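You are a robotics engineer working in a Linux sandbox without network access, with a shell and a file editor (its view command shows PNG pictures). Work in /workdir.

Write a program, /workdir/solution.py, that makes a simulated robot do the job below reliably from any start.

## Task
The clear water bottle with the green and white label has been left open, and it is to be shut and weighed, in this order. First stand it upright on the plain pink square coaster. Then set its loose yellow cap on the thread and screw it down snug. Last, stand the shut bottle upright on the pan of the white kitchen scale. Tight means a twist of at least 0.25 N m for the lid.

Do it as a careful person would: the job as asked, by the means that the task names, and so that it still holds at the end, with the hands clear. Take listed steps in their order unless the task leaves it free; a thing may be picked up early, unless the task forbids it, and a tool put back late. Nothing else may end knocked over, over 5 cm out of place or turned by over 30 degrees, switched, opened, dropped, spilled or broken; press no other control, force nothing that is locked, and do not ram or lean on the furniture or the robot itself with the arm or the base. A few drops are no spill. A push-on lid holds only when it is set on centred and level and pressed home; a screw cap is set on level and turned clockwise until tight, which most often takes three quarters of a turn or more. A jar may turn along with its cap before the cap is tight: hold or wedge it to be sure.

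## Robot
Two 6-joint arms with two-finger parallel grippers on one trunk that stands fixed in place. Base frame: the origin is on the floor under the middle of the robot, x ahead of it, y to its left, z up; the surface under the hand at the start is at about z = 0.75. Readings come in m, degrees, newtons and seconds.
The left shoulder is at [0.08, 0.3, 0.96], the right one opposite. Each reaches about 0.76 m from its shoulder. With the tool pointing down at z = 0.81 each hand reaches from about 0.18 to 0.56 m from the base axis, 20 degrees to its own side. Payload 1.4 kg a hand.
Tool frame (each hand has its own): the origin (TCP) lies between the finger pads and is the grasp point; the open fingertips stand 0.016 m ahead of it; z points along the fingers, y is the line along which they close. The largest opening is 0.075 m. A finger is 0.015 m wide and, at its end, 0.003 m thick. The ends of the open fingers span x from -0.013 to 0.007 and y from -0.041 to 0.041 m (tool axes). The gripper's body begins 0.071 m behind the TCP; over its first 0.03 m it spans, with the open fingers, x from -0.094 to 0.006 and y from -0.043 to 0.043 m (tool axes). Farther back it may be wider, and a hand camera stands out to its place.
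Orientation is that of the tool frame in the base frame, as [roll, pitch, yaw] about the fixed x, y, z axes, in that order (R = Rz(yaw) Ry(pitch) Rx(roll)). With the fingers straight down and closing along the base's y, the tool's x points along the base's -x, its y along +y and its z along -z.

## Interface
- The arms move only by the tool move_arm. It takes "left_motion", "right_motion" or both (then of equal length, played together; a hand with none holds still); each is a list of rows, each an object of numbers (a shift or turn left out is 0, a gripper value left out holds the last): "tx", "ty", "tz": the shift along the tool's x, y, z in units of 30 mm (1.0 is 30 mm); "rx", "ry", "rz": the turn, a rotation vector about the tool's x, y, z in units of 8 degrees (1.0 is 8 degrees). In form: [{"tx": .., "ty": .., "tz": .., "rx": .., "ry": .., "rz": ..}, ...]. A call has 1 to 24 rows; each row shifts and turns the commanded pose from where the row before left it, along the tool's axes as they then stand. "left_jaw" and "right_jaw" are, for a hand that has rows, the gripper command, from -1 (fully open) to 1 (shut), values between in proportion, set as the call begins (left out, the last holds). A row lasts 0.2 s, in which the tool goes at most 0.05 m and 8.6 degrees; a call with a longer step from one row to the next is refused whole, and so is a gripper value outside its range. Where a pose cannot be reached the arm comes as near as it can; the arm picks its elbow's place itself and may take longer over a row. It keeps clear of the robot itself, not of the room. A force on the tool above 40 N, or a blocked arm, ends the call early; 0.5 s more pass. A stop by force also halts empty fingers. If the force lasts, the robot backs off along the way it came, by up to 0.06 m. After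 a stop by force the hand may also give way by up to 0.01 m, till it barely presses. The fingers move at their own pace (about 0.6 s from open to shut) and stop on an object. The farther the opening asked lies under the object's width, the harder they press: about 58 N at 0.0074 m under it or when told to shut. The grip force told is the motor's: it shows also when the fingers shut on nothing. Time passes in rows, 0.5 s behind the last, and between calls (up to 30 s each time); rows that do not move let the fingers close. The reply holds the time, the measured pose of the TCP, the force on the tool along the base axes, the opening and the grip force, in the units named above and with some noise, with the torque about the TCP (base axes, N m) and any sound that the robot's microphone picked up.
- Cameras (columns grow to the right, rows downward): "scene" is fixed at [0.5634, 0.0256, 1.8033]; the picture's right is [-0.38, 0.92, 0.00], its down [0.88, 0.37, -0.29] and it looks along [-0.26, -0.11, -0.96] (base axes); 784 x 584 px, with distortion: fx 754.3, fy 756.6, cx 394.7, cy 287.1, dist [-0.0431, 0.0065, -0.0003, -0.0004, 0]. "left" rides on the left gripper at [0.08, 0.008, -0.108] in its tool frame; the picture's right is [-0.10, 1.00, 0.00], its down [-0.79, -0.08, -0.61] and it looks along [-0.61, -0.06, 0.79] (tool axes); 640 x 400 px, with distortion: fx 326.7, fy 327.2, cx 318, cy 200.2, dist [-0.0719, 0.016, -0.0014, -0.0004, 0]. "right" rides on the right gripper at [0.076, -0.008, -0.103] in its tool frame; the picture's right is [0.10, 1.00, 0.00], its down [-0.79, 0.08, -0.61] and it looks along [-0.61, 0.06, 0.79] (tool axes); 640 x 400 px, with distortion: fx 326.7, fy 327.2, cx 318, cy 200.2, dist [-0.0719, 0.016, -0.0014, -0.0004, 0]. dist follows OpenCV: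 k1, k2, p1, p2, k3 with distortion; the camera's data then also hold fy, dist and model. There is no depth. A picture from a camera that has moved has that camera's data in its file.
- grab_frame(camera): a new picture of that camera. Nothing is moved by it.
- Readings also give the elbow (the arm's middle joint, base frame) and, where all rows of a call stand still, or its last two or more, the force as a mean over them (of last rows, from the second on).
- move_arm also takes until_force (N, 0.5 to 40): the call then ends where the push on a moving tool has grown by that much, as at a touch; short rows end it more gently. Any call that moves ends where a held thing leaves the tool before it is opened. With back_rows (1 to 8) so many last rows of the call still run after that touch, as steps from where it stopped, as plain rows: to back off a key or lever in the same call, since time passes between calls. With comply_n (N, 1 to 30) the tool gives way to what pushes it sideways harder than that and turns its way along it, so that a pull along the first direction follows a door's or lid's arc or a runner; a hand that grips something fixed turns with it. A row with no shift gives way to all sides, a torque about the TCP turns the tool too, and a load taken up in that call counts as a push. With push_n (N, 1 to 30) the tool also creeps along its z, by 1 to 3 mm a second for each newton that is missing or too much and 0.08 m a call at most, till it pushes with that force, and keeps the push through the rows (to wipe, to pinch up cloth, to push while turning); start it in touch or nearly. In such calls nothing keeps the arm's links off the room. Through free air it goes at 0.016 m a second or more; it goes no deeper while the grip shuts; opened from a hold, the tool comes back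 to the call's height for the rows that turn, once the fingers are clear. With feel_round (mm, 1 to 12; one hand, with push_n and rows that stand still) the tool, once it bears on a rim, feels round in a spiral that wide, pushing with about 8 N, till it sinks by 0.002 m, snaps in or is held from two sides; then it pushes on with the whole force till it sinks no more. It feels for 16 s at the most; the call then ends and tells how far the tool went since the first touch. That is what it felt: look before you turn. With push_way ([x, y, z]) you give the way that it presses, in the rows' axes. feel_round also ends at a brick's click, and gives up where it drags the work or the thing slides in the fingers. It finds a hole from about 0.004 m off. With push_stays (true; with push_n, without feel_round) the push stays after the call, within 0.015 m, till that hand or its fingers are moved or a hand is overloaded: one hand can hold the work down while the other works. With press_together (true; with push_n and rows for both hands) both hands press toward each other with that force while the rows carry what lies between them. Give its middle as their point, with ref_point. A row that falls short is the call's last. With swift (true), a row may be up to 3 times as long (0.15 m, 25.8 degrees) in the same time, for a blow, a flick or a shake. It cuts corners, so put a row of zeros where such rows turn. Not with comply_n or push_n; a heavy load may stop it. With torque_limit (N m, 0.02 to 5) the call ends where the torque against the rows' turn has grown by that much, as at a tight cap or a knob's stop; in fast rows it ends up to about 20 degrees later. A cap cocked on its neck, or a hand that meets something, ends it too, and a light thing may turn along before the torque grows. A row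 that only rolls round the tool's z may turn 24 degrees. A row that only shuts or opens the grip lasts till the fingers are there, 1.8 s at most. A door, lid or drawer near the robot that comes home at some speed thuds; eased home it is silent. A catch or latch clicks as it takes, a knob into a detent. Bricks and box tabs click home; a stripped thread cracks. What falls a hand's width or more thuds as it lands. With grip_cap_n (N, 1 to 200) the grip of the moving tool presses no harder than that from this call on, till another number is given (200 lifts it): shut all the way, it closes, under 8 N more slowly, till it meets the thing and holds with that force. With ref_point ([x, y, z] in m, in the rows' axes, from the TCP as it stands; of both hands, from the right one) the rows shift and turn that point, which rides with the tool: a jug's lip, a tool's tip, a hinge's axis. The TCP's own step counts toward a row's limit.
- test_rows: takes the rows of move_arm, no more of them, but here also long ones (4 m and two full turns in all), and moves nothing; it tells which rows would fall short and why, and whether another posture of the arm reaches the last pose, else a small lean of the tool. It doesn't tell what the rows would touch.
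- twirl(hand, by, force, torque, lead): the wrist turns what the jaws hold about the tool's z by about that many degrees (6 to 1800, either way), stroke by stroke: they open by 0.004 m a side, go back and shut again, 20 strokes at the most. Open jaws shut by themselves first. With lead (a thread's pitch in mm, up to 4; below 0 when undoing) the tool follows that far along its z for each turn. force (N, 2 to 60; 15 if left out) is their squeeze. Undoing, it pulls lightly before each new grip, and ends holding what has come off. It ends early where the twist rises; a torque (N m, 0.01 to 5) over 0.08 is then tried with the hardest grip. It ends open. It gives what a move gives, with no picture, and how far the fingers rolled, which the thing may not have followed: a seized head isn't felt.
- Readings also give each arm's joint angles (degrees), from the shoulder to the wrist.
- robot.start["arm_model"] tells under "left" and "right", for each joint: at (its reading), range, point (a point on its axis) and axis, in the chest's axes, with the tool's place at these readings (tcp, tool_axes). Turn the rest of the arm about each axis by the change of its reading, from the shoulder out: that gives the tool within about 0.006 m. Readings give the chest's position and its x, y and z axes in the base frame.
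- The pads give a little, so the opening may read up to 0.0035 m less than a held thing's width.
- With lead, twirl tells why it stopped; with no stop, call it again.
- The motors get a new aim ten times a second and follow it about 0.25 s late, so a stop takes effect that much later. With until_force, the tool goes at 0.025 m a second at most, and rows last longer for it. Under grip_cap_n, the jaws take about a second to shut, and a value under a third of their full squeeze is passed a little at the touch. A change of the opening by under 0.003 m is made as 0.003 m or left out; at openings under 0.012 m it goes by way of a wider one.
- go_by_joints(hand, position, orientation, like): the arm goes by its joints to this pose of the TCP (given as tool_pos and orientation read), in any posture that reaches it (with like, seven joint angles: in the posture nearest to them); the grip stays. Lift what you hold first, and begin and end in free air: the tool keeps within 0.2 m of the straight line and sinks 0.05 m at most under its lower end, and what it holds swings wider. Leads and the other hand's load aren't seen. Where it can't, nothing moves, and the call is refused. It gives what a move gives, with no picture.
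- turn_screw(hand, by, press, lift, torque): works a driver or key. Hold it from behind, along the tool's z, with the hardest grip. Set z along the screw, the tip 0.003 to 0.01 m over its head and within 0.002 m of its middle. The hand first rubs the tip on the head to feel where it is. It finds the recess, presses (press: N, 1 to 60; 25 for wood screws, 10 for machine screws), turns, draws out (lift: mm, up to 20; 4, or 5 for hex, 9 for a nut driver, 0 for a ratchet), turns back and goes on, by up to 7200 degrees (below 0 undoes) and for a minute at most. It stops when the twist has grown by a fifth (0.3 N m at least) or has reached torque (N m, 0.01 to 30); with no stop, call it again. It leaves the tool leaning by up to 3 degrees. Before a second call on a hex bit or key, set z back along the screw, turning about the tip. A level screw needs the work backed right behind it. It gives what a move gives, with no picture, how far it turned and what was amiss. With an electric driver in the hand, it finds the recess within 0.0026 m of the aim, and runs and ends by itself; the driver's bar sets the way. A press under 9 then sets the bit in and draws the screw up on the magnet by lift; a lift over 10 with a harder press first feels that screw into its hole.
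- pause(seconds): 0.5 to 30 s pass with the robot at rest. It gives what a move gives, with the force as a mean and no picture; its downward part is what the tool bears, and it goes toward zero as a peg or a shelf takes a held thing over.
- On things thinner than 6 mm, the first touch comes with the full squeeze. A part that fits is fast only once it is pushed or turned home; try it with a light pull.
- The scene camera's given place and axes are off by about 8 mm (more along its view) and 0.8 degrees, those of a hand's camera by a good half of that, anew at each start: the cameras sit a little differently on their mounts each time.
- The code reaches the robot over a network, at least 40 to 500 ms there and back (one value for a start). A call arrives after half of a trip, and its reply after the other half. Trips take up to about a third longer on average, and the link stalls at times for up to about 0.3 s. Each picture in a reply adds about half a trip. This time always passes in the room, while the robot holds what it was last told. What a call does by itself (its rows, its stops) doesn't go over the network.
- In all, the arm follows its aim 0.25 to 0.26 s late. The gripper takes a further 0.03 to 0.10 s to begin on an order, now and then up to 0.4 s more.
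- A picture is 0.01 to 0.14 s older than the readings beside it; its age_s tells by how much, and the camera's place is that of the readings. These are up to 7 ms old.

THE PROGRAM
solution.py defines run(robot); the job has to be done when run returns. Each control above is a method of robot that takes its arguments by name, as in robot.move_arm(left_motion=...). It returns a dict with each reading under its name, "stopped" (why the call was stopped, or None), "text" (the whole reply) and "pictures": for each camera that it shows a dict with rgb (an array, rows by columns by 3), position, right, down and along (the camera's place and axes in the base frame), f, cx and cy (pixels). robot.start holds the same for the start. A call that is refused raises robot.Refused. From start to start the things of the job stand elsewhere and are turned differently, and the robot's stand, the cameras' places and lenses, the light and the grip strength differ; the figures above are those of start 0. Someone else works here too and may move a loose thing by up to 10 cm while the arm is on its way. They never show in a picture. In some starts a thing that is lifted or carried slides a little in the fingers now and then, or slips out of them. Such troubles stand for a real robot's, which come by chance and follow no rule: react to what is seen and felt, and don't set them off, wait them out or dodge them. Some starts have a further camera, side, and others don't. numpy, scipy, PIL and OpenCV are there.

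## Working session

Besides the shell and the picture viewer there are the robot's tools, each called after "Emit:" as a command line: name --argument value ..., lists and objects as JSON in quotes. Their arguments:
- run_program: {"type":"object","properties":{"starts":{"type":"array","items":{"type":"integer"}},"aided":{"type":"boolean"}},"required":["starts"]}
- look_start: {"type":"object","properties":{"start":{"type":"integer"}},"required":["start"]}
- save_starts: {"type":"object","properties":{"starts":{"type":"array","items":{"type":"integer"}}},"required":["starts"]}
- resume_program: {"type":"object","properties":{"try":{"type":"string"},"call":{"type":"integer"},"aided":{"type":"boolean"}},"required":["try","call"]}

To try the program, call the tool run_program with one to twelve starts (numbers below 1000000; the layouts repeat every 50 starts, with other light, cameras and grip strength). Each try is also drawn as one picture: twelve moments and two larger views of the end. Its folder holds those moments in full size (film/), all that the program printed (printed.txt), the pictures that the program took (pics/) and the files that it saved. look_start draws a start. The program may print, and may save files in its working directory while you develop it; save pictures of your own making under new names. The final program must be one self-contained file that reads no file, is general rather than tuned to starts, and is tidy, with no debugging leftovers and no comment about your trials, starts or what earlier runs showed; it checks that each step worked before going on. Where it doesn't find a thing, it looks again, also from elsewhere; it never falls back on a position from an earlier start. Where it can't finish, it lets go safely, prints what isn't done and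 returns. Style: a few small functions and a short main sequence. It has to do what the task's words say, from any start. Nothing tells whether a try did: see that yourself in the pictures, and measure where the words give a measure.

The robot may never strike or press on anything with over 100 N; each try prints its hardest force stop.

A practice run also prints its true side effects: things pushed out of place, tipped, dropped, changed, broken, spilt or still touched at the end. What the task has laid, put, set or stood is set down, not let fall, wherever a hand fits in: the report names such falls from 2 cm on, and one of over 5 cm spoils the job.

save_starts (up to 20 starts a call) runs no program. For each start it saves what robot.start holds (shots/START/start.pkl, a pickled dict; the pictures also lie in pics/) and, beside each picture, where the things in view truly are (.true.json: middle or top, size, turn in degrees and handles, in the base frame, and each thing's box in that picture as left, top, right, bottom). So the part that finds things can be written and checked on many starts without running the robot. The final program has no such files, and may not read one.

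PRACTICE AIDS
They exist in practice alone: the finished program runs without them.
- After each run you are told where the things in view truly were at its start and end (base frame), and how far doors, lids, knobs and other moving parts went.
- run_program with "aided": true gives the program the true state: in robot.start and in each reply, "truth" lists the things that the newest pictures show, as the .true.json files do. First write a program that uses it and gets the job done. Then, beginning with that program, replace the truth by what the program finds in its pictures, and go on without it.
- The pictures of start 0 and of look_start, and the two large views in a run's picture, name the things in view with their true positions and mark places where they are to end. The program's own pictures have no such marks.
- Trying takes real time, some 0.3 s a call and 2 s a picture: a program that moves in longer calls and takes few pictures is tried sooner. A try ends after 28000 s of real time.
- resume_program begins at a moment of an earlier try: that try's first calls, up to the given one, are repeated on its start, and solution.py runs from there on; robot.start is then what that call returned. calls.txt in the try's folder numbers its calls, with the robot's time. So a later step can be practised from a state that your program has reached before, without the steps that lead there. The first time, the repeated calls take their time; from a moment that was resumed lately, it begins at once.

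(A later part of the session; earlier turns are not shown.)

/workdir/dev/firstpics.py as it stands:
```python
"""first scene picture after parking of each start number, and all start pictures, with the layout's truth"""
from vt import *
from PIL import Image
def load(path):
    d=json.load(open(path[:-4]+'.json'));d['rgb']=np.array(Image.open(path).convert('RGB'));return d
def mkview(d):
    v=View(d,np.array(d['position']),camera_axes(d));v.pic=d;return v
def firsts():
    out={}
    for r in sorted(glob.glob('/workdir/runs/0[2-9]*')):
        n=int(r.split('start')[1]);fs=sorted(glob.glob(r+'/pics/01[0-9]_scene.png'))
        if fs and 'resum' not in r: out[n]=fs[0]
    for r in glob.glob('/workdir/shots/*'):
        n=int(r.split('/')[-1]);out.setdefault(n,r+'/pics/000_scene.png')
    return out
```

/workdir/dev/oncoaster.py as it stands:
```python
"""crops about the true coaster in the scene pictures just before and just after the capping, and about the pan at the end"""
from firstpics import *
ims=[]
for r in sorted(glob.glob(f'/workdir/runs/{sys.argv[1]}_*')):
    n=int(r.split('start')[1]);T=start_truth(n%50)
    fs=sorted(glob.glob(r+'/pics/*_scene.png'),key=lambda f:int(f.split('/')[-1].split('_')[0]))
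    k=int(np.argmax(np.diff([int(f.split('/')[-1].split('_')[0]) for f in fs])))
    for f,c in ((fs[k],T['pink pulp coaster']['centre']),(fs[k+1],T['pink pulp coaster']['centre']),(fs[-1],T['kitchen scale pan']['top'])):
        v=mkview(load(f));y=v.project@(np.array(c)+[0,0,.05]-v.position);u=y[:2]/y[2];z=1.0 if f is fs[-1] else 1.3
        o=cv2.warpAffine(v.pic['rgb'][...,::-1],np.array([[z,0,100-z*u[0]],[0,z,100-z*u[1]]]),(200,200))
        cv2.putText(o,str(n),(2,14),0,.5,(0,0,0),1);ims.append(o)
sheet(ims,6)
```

View /tmp/m.png

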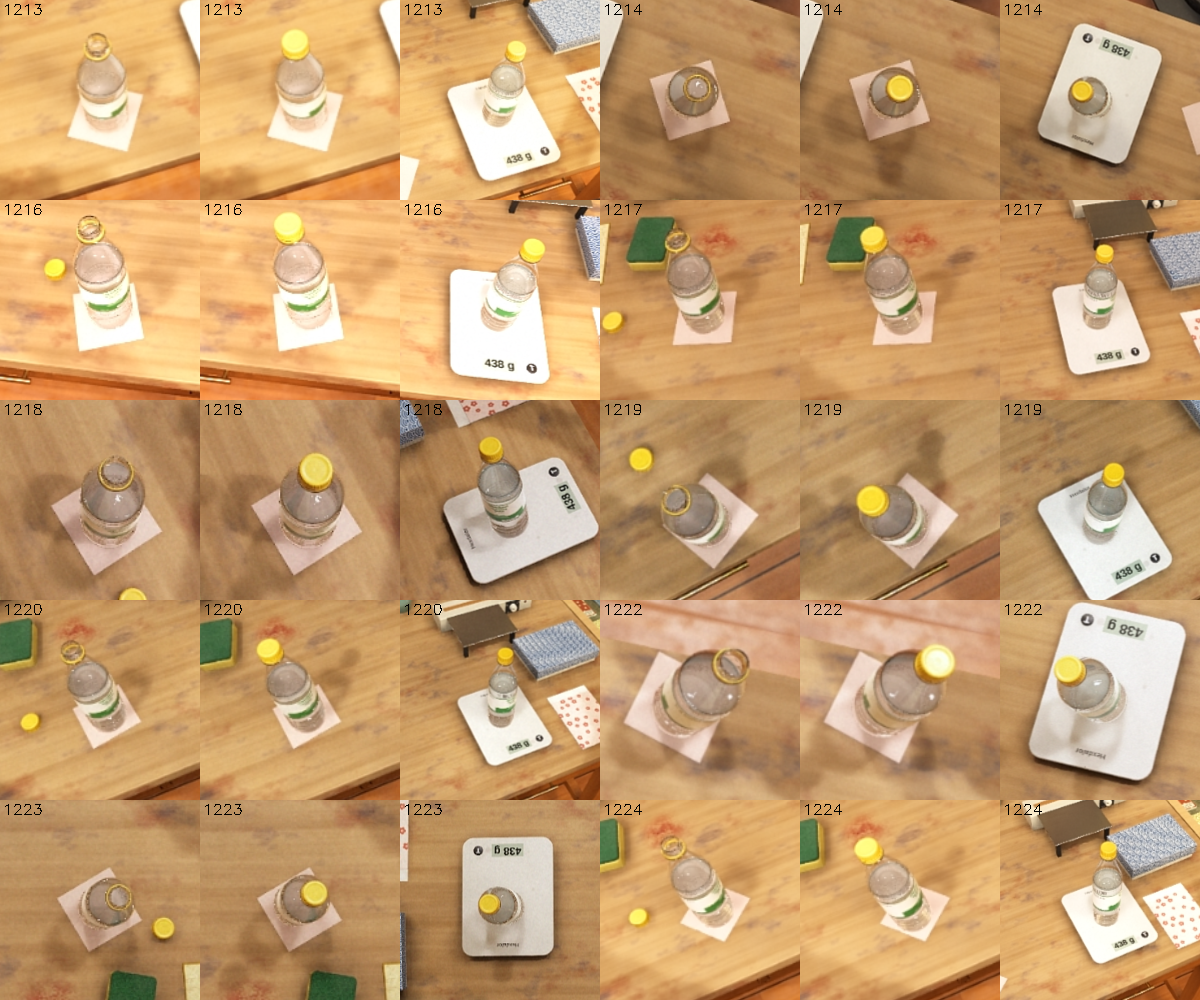

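Emit:
run_program --starts '[1225,1226,1227,1228,1229,1230,1231,1233,1234,1235]'

```text
start 1225: the program ran to its end; ended at 438 s after 239 calls; force stops 0; side effects: none; picture: runs/054_start1225/film.png
truly, at the start (base frame, m): water bottle middle [0.589, -0.084, 0.856], turned 62.0 degrees; pink pulp coaster middle [0.546, 0.12, 0.751], turned -135.0 degrees; kitchen scale pan top [0.592, -0.25, 0.768], turned -90.0 degrees; kitchen scale tare button middle [0.488, -0.305, 0.769], slid to -0.0 (shut 0.0, open 0.002); kitchen scale middle [0.574, -0.25, 0.759], turned -90.0 degrees; lid middle [0.574, 0.22, 0.756], turned -90.0 degrees; pink cards in an open sleeve middle [0.47, -0.5, 0.751], turned -90.0 degrees; middle bench drawer middle [0.578, 0.301, 0.63], slid to 0.0 (shut 0.0, open 0.36); right bench drawer middle [0.578, -0.314, 0.63], slid to 0.0 (shut 0.0, open 0.36); rough cream art board middle [0.705, 0.31, 0.751], turned -88.0 degrees; sponge middle [0.7, 0.165, 0.766]; blank art board middle [0.71, 0.46, 0.751], turned -92.0 degrees; blue wave gift box lid middle [0.69, -0.54, 0.779], turned -88.0 degrees; blue wave gift box middle [0.69, -0.54, 0.77], turned -88.0 degrees
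truly, at the end (base frame, m): water bottle middle [0.59, -0.245, 0.874], turned 47.0 degrees; pink pulp coaster middle [0.546, 0.12, 0.751], turned -134.0 degrees; kitchen scale pan top [0.592, -0.25, 0.768], turned -90.0 degrees; pink cards in an open sleeve middle [0.47, -0.5, 0.751], turned -90.0 degrees; kitchen scale tare button middle [0.488, -0.305, 0.769], slid to -0.0 (shut 0.0, open 0.002); lid middle [0.59, -0.245, 0.978], turned -31.0 degrees
truly, parts that move: kitchen scale tare button slides from 0 (shut) to 2 (open) mm: -0 at the start, -0 to -0 on the way, -0 at the end; middle bench drawer slides from 0 (shut) to 360 (open) mm: 0 at the start, 0 to 0 on the way, 0 at the end; right bench drawer slides from 0 (shut) to 360 (open) mm: 0 at the start, 0 to 0 on the way, 0 at the end; sealer arm turns from -28 (shut) to 0 (open) degrees: -28 at the start, -28 to -28 on the way, -28 at the end

start 1226: the program ran to its end; ended at 525 s after 305 calls; force stops 0; side effects: none; picture: runs/054_start1226/film.png
truly, at the start (base frame, m): water bottle middle [0.44, -0.098, 0.856], turned -111.0 degrees; pink pulp coaster middle [0.505, 0.042, 0.751], turned 162.0 degrees; kitchen scale pan top [0.448, -0.284, 0.768], turned -90.0 degrees; kitchen scale middle [0.43, -0.284, 0.759], turned -90.0 degrees; kitchen scale tare button middle [0.344, -0.339, 0.769], slid to -0.0 (shut 0.0, open 0.002); lid middle [0.43, 0.186, 0.756], turned -90.0 degrees; pink cards in an open sleeve middle [0.37, -0.5, 0.751], turned -90.0 degrees; rough cream art board middle [0.605, 0.31, 0.751], turned -88.0 degrees; middle bench drawer middle [0.478, 0.301, 0.63], slid to 0.0 (shut 0.0, open 0.36); right bench drawer middle [0.478, -0.314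, 0.63], slid to 0.0 (shut 0.0, open 0.36); sponge middle [0.6, 0.165, 0.766]; blank art board middle [0.61, 0.46, 0.751], turned -92.0 degrees; blue wave gift box lid middle [0.59, -0.54, 0.779], turned -88.0 degrees; blue wave gift box middle [0.59, -0.54, 0.77], turned -88.0 degrees; blank art board middle [0.61, 0.61, 0.751], turned -87.0 degrees; dish of rice paste middle [0.78, 0.34, 0.761], turned -90.0 degrees
truly, at the end (base frame, m): water bottle middle [0.442, -0.284, 0.874], turned -126.0 degrees; pink pulp coaster middle [0.505, 0.042, 0.751], turned 163.0 degrees; kitchen scale pan top [0.448, -0.284, 0.768], turned -90.0 degrees; lid middle [0.442, -0.284, 0.978], turned 8.0 degrees; pink cards in an open sleeve middle [0.37, -0.5, 0.751], turned -90.0 degrees; kitchen scale tare button middle [0.344, -0.339, 0.769], slid to -0.0 (shut 0.0, open 0.002); kitchen scale middle [0.43, -0.284, 0.759], turned -90.0 degrees; blue wave gift box lid middle [0.59, -0.54, 0.779], turned -88.0 degrees; blue wave gift box middle [0.59, -0.54, 0.77], turned -88.0 degrees
truly, parts that move: kitchen scale tare button slides from 0 (shut) to 2 (open) mm: -0 at the start, -0 to -0 on the way, -0 at the end; middle bench drawer slides from 0 (shut) to 360 (open) mm: 0 at the start, 0 to 0 on the way, 0 at the end; right bench drawer slides from 0 (shut) to 360 (open) mm: 0 at the start, 0 to 0 on the way, 0 at the end; sealer arm turns from -28 (shut) to 0 (open) degrees: -28 at the start, -28 to -28 on the way, -28 at the end; sealer timer dial turns from -60 (shut) to 60 (open) degrees: -60 at the start, -60 to -60 on the way, -60 at the end
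Trouble: the right arm was stopped: stopped in row 7 (right hand): the held thing left the tool; the commanded pose is now the measured one
Trouble: the right arm was stopped: stopped in row 6 (right hand): the held thing left the tool; the commanded pose is now the measured one
Trouble: the right arm was stopped: stopped in row 7 (right hand): the held thing left the tool; the commanded pose is now the measured one

start 1227: the program ran to its end; ended at 403 s after 224 calls; force stops 0; side effects: none; picture: runs/054_start1227/film.png
truly, at the start (base frame, m): water bottle middle [0.695, 0.004, 0.856], turned 146.0 degrees; pink pulp coaster middle [0.379, 0.275, 0.751], turned -112.0 degrees; kitchen scale pan top [0.498, -0.109, 0.768], turned -90.0 degrees; lid middle [0.48, 0.361, 0.756], turned -90.0 degrees; kitchen scale tare button middle [0.394, -0.164, 0.769], slid to -0.0 (shut 0.0, open 0.002); pink cards in an open sleeve middle [0.42, -0.5, 0.751], turned -90.0 degrees; kitchen scale middle [0.48, -0.109, 0.759], turned -90.0 degrees; rough cream art board middle [0.655, 0.31, 0.751], turned -88.0 degrees; sponge middle [0.65, 0.165, 0.766]; blank art board middle [0.66, 0.46, 0.751], turned -92.0 degrees; blue wave gift box lid middle [0.64, -0.54, 0.779], turned -88.0 degrees; blue wave gift box middle [0.64, -0.54, 0.77], turned -88.0 degrees; blank art board middle [0.66, 0.61, 0.751], turned -87.0 degrees
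truly, at the end (base frame, m): water bottle middle [0.495, -0.108, 0.874], turned 139.0 degrees; pink pulp coaster middle [0.379, 0.275, 0.751], turned -112.0 degrees; kitchen scale pan top [0.498, -0.109, 0.768], turned -90.0 degrees; pink cards in an open sleeve middle [0.42, -0.5, 0.751], turned -90.0 degrees
truly, parts that move: kitchen scale tare button slides from 0 (shut) to 2 (open) mm: -0 at the start, -0 to -0 on the way, -0 at the end; middle bench drawer slides from 0 (shut) to 360 (open) mm: 0 at the start, 0 to 0 on the way, 0 at the end

start 1228: the program ran to its end; ended at 351 s after 228 calls; force stops 0; side effects: none; picture: runs/054_start1228/film.png
truly, at the start (base frame, m): water bottle middle [0.661, -0.077, 0.856], turned 119.0 degrees; pink pulp coaster middle [0.508, -0.011, 0.751], turned -122.0 degrees; kitchen scale pan top [0.558, -0.3, 0.768], turned -90.0 degrees; kitchen scale tare button middle [0.454, -0.355, 0.769], slid to -0.0 (shut 0.0, open 0.002); kitchen scale middle [0.54, -0.3, 0.759], turned -90.0 degrees; lid middle [0.54, 0.17, 0.756], turned -90.0 degrees; pink cards in an open sleeve middle [0.42, -0.55, 0.751], turned -90.0 degrees; rough cream art board middle [0.655, 0.26, 0.751], turned -88.0 degrees; blank art board middle [0.66, 0.41, 0.751], turned -92.0 degrees; sponge middle [0.65, 0.115, 0.766]; blue wave gift box lid middle [0.64, -0.59, 0.779], turned -88.0 degrees; blue wave gift box middle [0.64, -0.59, 0.77], turned -88.0 degrees; blank art board middle [0.66, 0.56, 0.751], turned -87.0 degrees; dish of rice paste middle [0.83, 0.29, 0.761], turned -90.0 degrees
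truly, at the end (base frame, m): water bottle middle [0.559, -0.295, 0.874], turned 100.0 degrees; pink pulp coaster middle [0.508, -0.011, 0.751], turned -123.0 degrees; kitchen scale pan top [0.558, -0.3, 0.768], turned -90.0 degrees; pink cards in an open sleeve middle [0.42, -0.55, 0.751], turned -90.0 degrees; kitchen scale tare button middle [0.454, -0.355, 0.769], slid to -0.0 (shut 0.0, open 0.002); lid middle [0.559, -0.295, 0.978], turned -24.0 degrees; kitchen scale middle [0.54, -0.3, 0.759], turned -90.0 degrees
truly, parts that move: kitchen scale tare button slides from 0 (shut) to 2 (open) mm: -0 at the start, -0 to -0 on the way, -0 at the end; sealer arm turns from -28 (shut) to 0 (open) degrees: -28 at the start, -28 to -28 on the way, -28 at the end; sealer timer dial turns from -60 (shut) to 60 (open) degrees: -60 at the start, -60 to -60 on the way, -60 at the end

start 1229: the program ran to its end; ended at 413 s after 235 calls; force stops 0; side effects: none; picture: runs/054_start1229/film.png
truly, at the start (base frame, m): water bottle middle [0.454, -0.041, 0.856], turned -122.0 degrees; pink pulp coaster middle [0.494, 0.157, 0.751], turned 136.0 degrees; kitchen scale pan top [0.403, -0.2, 0.768], turned -90.0 degrees; lid middle [0.385, 0.27, 0.756], turned -90.0 degrees; kitchen scale tare button middle [0.299, -0.255, 0.769], slid to -0.0 (shut 0.0, open 0.002); kitchen scale middle [0.385, -0.2, 0.759], turned -90.0 degrees; pink cards in an open sleeve middle [0.42, -0.45, 0.751], turned -90.0 degrees; right bench drawer middle [0.528, -0.264, 0.63], slid to 0.0 (shut 0.0, open 0.36); middle bench drawer middle [0.528, 0.351, 0.63], slid to 0.0 (shut 0.0, open 0.36); sponge middle [0.65, 0.215, 0.766]; rough cream art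 board middle [0.655, 0.36, 0.751], turned -88.0 degrees; blue wave gift box lid middle [0.64, -0.49, 0.779], turned -88.0 degrees; blue wave gift box middle [0.64, -0.49, 0.77], turned -88.0 degrees; blank art board middle [0.66, 0.51, 0.751], turned -92.0 degrees
truly, at the end (base frame, m): water bottle middle [0.398, -0.191, 0.874], turned -109.0 degrees; pink pulp coaster middle [0.494, 0.157, 0.751], turned 136.0 degrees; kitchen scale pan top [0.403, -0.2, 0.768], turned -90.0 degrees; pink cards in an open sleeve middle [0.42, -0.45, 0.751], turned -90.0 degrees; lid middle [0.398, -0.191, 0.978], turned 12.0 degrees; kitchen scale tare button middle [0.299, -0.255, 0.769], slid to -0.0 (shut 0.0, open 0.002); kitchen scale middle [0.385, -0.2, 0.759], turned -90.0 degrees
truly, parts that move: kitchen scale tare button slides from 0 (shut) to 2 (open) mm: -0 at the start, -0 to -0 on the way, -0 at the end; right bench drawer slides from 0 (shut) to 360 (open) mm: 0 at the start, 0 to 0 on the way, 0 at the end; middle bench drawer slides from 0 (shut) to 360 (open) mm: 0 at the start, 0 to 0 on the way, 0 at the end
Trouble: the right arm was stopped: stopped in row 7 (right hand): the held thing left the tool; the commanded pose is now the measured one

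start 1230: the program ran to its end; ended at 544 s after 313 calls; force stops 0; side effects: none; picture: runs/054_start1230/film.png
truly, at the start (base frame, m): water bottle middle [0.428, -0.102, 0.856], turned -159.0 degrees; pink pulp coaster middle [0.548, 0.081, 0.751], turned 69.0 degrees; kitchen scale pan top [0.476, -0.25, 0.768], turned -90.0 degrees; kitchen scale tare button middle [0.372, -0.305, 0.769], slid to -0.0 (shut 0.0, open 0.002); kitchen scale middle [0.458, -0.25, 0.759], turned -90.0 degrees; lid middle [0.458, 0.22, 0.756], turned -90.0 degrees; pink cards in an open sleeve middle [0.47, -0.5, 0.751], turned -90.0 degrees; right bench drawer middle [0.578, -0.314, 0.63], slid to 0.0 (shut 0.0, open 0.36); middle bench drawer middle [0.578, 0.301, 0.63], slid to 0.0 (shut 0.0, open 0.36); rough cream art board middle [0.705, 0.31, 0.751], turned -88.0 degrees; sponge middle [0.7, 0.165, 0.766]; blank art board middle [0.71, 0.46, 0.751], turned -92.0 degrees; blue wave gift box lid middle [0.69, -0.54, 0.779], turned -88.0 degrees; blue wave gift box middle [0.69, -0.54, 0.77], turned -88.0 degrees
truly, at the end (base frame, m): water bottle middle [0.474, -0.241, 0.874], turned 168.0 degrees; pink pulp coaster middle [0.548, 0.081, 0.751], turned 70.0 degrees; kitchen scale pan top [0.476, -0.25, 0.768], turned -90.0 degrees; lid middle [0.474, -0.241, 0.978], turned 2.0 degrees; pink cards in an open sleeve middle [0.47, -0.5, 0.751], turned -90.0 degrees; kitchen scale tare button middle [0.372, -0.305, 0.769], slid to -0.0 (shut 0.0, open 0.002); kitchen scale middle [0.458, -0.25, 0.759], turned -90.0 degrees
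truly, parts that move: kitchen scale tare button slides from 0 (shut) to 2 (open) mm: -0 at the start, -0 to -0 on the way, -0 at the end; right bench drawer slides from 0 (shut) to 360 (open) mm: 0 at the start, 0 to 0 on the way, 0 at the end; middle bench drawer slides from 0 (shut) to 360 (open) mm: 0 at the start, 0 to 0 on the way, 0 at the end
Trouble: the right arm was stopped: stopped in row 5 (right hand): the held thing left the tool; the commanded pose is now the measured one
Trouble: the right arm was stopped: stopped in row 11 (right hand): the held thing left the tool; the commanded pose is now the measured one
Trouble: the right arm was stopped: stopped in row 12 (right hand): the held thing left the tool; the commanded pose is now the measured one

start 1231: the program ran to its end; ended at 455 s after 225 calls; force stops 0; side effects: none; picture: runs/054_start1231/film.png
truly, at the start (base frame, m): water bottle middle [0.418, -0.09, 0.856], turned 71.0 degrees; pink pulp coaster middle [0.49, 0.059, 0.751], turned -20.0 degrees; kitchen scale pan top [0.448, -0.3, 0.768], turned -90.0 degrees; kitchen scale middle [0.43, -0.3, 0.759], turned -90.0 degrees; kitchen scale tare button middle [0.344, -0.355, 0.769], slid to -0.0 (shut 0.0, open 0.002); lid middle [0.43, 0.17, 0.756], turned -90.0 degrees; pink cards in an open sleeve middle [0.47, -0.55, 0.751], turned -90.0 degrees; middle bench drawer middle [0.578, 0.251, 0.63], slid to 0.0 (shut 0.0, open 0.36); right bench drawer middle [0.578, -0.364, 0.63], slid to 0.0 (shut 0.0, open 0.36); rough cream art board middle [0.705, 0.26, 0.751], turned -88.0 degrees; blank art board middle [0.71, 0.41, 0.751], turned -92.0 degrees; sponge middle [0.7, 0.115, 0.766]; blue wave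 gift box lid middle [0.69, -0.59, 0.779], turned -88.0 degrees; blue wave gift box middle [0.69, -0.59, 0.77], turned -88.0 degrees; blank art board middle [0.71, 0.56, 0.751], turned -87.0 degrees
truly, at the end (base frame, m): water bottle middle [0.448, -0.296, 0.874], turned 49.0 degrees; pink pulp coaster middle [0.49, 0.059, 0.751], turned -20.0 degrees; kitchen scale pan top [0.448, -0.3, 0.768], turned -90.0 degrees; lid middle [0.448, -0.296, 0.978], turned -15.0 degrees; kitchen scale tare button middle [0.344, -0.355, 0.769], slid to -0.0 (shut 0.0, open 0.002); pink cards in an open sleeve middle [0.47, -0.55, 0.751], turned -90.0 degrees; kitchen scale middle [0.43, -0.3, 0.759], turned -90.0 degrees
truly, parts that move: kitchen scale tare button slides from 0 (shut) to 2 (open) mm: -0 at the start, -0 to -0 on the way, -0 at the end; middle bench drawer slides from 0 (shut) to 360 (open) mm: 0 at the start, 0 to 0 on the way, 0 at the end; right bench drawer slides from 0 (shut) to 360 (open) mm: 0 at the start, 0 to 0 on the way, 0 at the end

start 1233: the program ran to its end; ended at 384 s after 205 calls; force stops 0; side effects: none; picture: runs/054_start1233/film.png
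truly, at the start (base frame, m): water bottle middle [0.594, -0.086, 0.856], turned 148.0 degrees; pink pulp coaster middle [0.44, 0.031, 0.751], turned 60.0 degrees; kitchen scale pan top [0.457, -0.25, 0.768], turned -90.0 degrees; kitchen scale tare button middle [0.353, -0.305, 0.769], slid to -0.0 (shut 0.0, open 0.002); kitchen scale middle [0.439, -0.25, 0.759], turned -90.0 degrees; lid middle [0.439, 0.22, 0.756], turned -90.0 degrees; pink cards in an open sleeve middle [0.42, -0.5, 0.751], turned -90.0 degrees; rough cream art board middle [0.655, 0.31, 0.751], turned -88.0 degrees; sponge middle [0.65, 0.165, 0.766]; blank art board middle [0.66, 0.46, 0.751], turned -92.0 degrees; blue wave gift box lid middle [0.64, -0.54, 0.779], turned -88.0 degrees; blue wave gift box middle [0.64, -0.54, 0.77], turned -88.0 degrees; blank art board middle [0.66, 0.61, 0.751], turned -87.0 degrees
truly, at the end (base frame, m): water bottle middle [0.46, -0.244, 0.874], turned 165.0 degrees; pink pulp coaster middle [0.44, 0.031, 0.751], turned 60.0 degrees; kitchen scale pan top [0.457, -0.25, 0.768], turned -90.0 degrees; pink cards in an open sleeve middle [0.42, -0.5, 0.751], turned -90.0 degrees; lid middle [0.46, -0.244, 0.978], turned 4.0 degrees; kitchen scale tare button middle [0.353, -0.305, 0.769], slid to -0.0 (shut 0.0, open 0.002); kitchen scale middle [0.439, -0.25, 0.759], turned -90.0 degrees
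truly, parts that move: kitchen scale tare button slides from 0 (shut) to 2 (open) mm: -0 at the start, -0 to -0 on the way, -0 at the end; middle bench drawer slides from 0 (shut) to 360 (open) mm: 0 at the start, 0 to 0 on the way, 0 at the end

start 1234: the program ran to its end; ended at 435 s after 249 calls; force stops 0; side effects: none; picture: runs/054_start1234/film.png
truly, at the start (base frame, m): water bottle middle [0.626, -0.011, 0.856], turned -53.0 degrees; pink pulp coaster middle [0.449, 0.192, 0.751], turned 40.0 degrees; kitchen scale pan top [0.577, -0.2, 0.768], turned -90.0 degrees; kitchen scale tare button middle [0.473, -0.255, 0.769], slid to -0.0 (shut 0.0, open 0.002); lid middle [0.559, 0.27, 0.756], turned -90.0 degrees; pink cards in an open sleeve middle [0.47, -0.45, 0.751], turned -90.0 degrees; kitchen scale middle [0.559, -0.2, 0.759], turned -90.0 degrees; right bench drawer middle [0.578, -0.264, 0.63], slid to 0.0 (shut 0.0, open 0.36); middle bench drawer middle [0.578, 0.351, 0.63], slid to 0.0 (shut 0.0, open 0.36); sponge middle [0.7, 0.215, 0.766]; rough cream art board middle [0.705, 0.36, 0.751], turned -88.0 degrees; blue wave gift box lid middle [0.69, -0.49, 0.779], turned -88.0 degrees; blue wave gift box middle [0.69, -0.49, 0.77], turned -88.0 degrees; blank art board middle [0.71, 0.51, 0.751], turned -92.0 degrees
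truly, at the end (base frame, m): water bottle middle [0.578, -0.197, 0.874], turned -65.0 degrees; pink pulp coaster middle [0.449, 0.192, 0.751], turned 41.0 degrees; kitchen scale pan top [0.577, -0.2, 0.768], turned -90.0 degrees; pink cards in an open sleeve middle [0.47, -0.45, 0.751], turned -90.0 degrees; kitchen scale tare button middle [0.473, -0.255, 0.769], slid to -0.0 (shut 0.0, open 0.002)
truly, parts that move: kitchen scale tare button slides from 0 (shut) to 2 (open) mm: -0 at the start, -0 to -0 on the way, -0 at the end; right bench drawer slides from 0 (shut) to 360 (open) mm: 0 at the start, 0 to 0 on the way, 0 at the end; middle bench drawer slides from 0 (shut) to 360 (open) mm: 0 at the start, 0 to 0 on the way, 0 at the end; sealer arm turns from -28 (shut) to 0 (open) degrees: -28 at the start, -28 to -28 on the way, -28 at the end; sealer timer dial turns from -60 (shut) to 60 (open) degrees: -60 at the start, -60 to -60 on the way, -60 at the end
Trouble: the right arm was stopped: stopped in row 7 (right hand): the held thing left the tool; the commanded pose is now the measured one

start 1235: the program ran to its end; ended at 338 s after 217 calls; force stops 0; side effects: none; picture: runs/054_start1235/film.png
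truly, at the start (base frame, m): water bottle middle [0.64, -0.144, 0.856], turned 145.0 degrees; pink pulp coaster middle [0.446, -0.049, 0.751], turned -38.0 degrees; kitchen scale pan top [0.503, -0.3, 0.768], turned -90.0 degrees; kitchen scale tare button middle [0.399, -0.355, 0.769], slid to -0.0 (shut 0.0, open 0.002); kitchen scale middle [0.485, -0.3, 0.759], turned -90.0 degrees; lid middle [0.485, 0.17, 0.756], turned -90.0 degrees; pink cards in an open sleeve middle [0.47, -0.55, 0.751], turned -90.0 degrees; middle bench drawer middle [0.578, 0.251, 0.63], slid to 0.0 (shut 0.0, open 0.36); right bench drawer middle [0.578, -0.364, 0.63], slid to 0.0 (shut 0.0, open 0.36); rough cream art board middle [0.705, 0.26, 0.751], turned -88.0 degrees; blank art board middle [0.71, 0.41, 0.751], turned -92.0 degrees; sponge middle [0.7, 0.115, 0.766]; blue wave gift box lid middle [0.69, -0.59, 0.779], turned -88.0 degrees; blue wave gift box middle [0.69, -0.59, 0.77], turned -88.0 degrees; blank art board middle [0.71, 0.56, 0.751], turned -87.0 degrees
truly, at the end (base frame, m): water bottle middle [0.505, -0.297, 0.874], turned 136.0 degrees; pink pulp coaster middle [0.446, -0.049, 0.751], turned -38.0 degrees; kitchen scale pan top [0.503, -0.3, 0.768], turned -90.0 degrees; lid middle [0.505, -0.297, 0.978], turned -28.0 degrees; kitchen scale tare button middle [0.399, -0.355, 0.769], slid to -0.0 (shut 0.0, open 0.002); pink cards in an open sleeve middle [0.47, -0.55, 0.751], turned -90.0 degrees; kitchen scale middle [0.485, -0.3, 0.759], turned -90.0 degrees
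truly, parts that move: kitchen scale tare button slides from 0 (shut) to 2 (open) mm: -0 at the start, -0 to -0 on the way, -0 at the end; middle bench drawer slides from 0 (shut) to 360 (open) mm: 0 at the start, 0 to 0 on the way, 0 at the end; right bench drawer slides from 0 (shut) to 360 (open) mm: 0 at the start, 0 to 0 on the way, 0 at the end
```

```bash
cd /workdir/dev; cmp ../solution.py old/solution_run050.py && echo same; python3 oncoaster.py 054; for d in ../runs/054_*; do echo "${d##*start}:$(wc -l < $d/printed.txt)"; done | tr '\n' ' '
```

```text
same
1225:0 1226:3 1227:0 1228:0 1229:1 1230:3 1231:0 1233:0 1234:1 1235:0 
```

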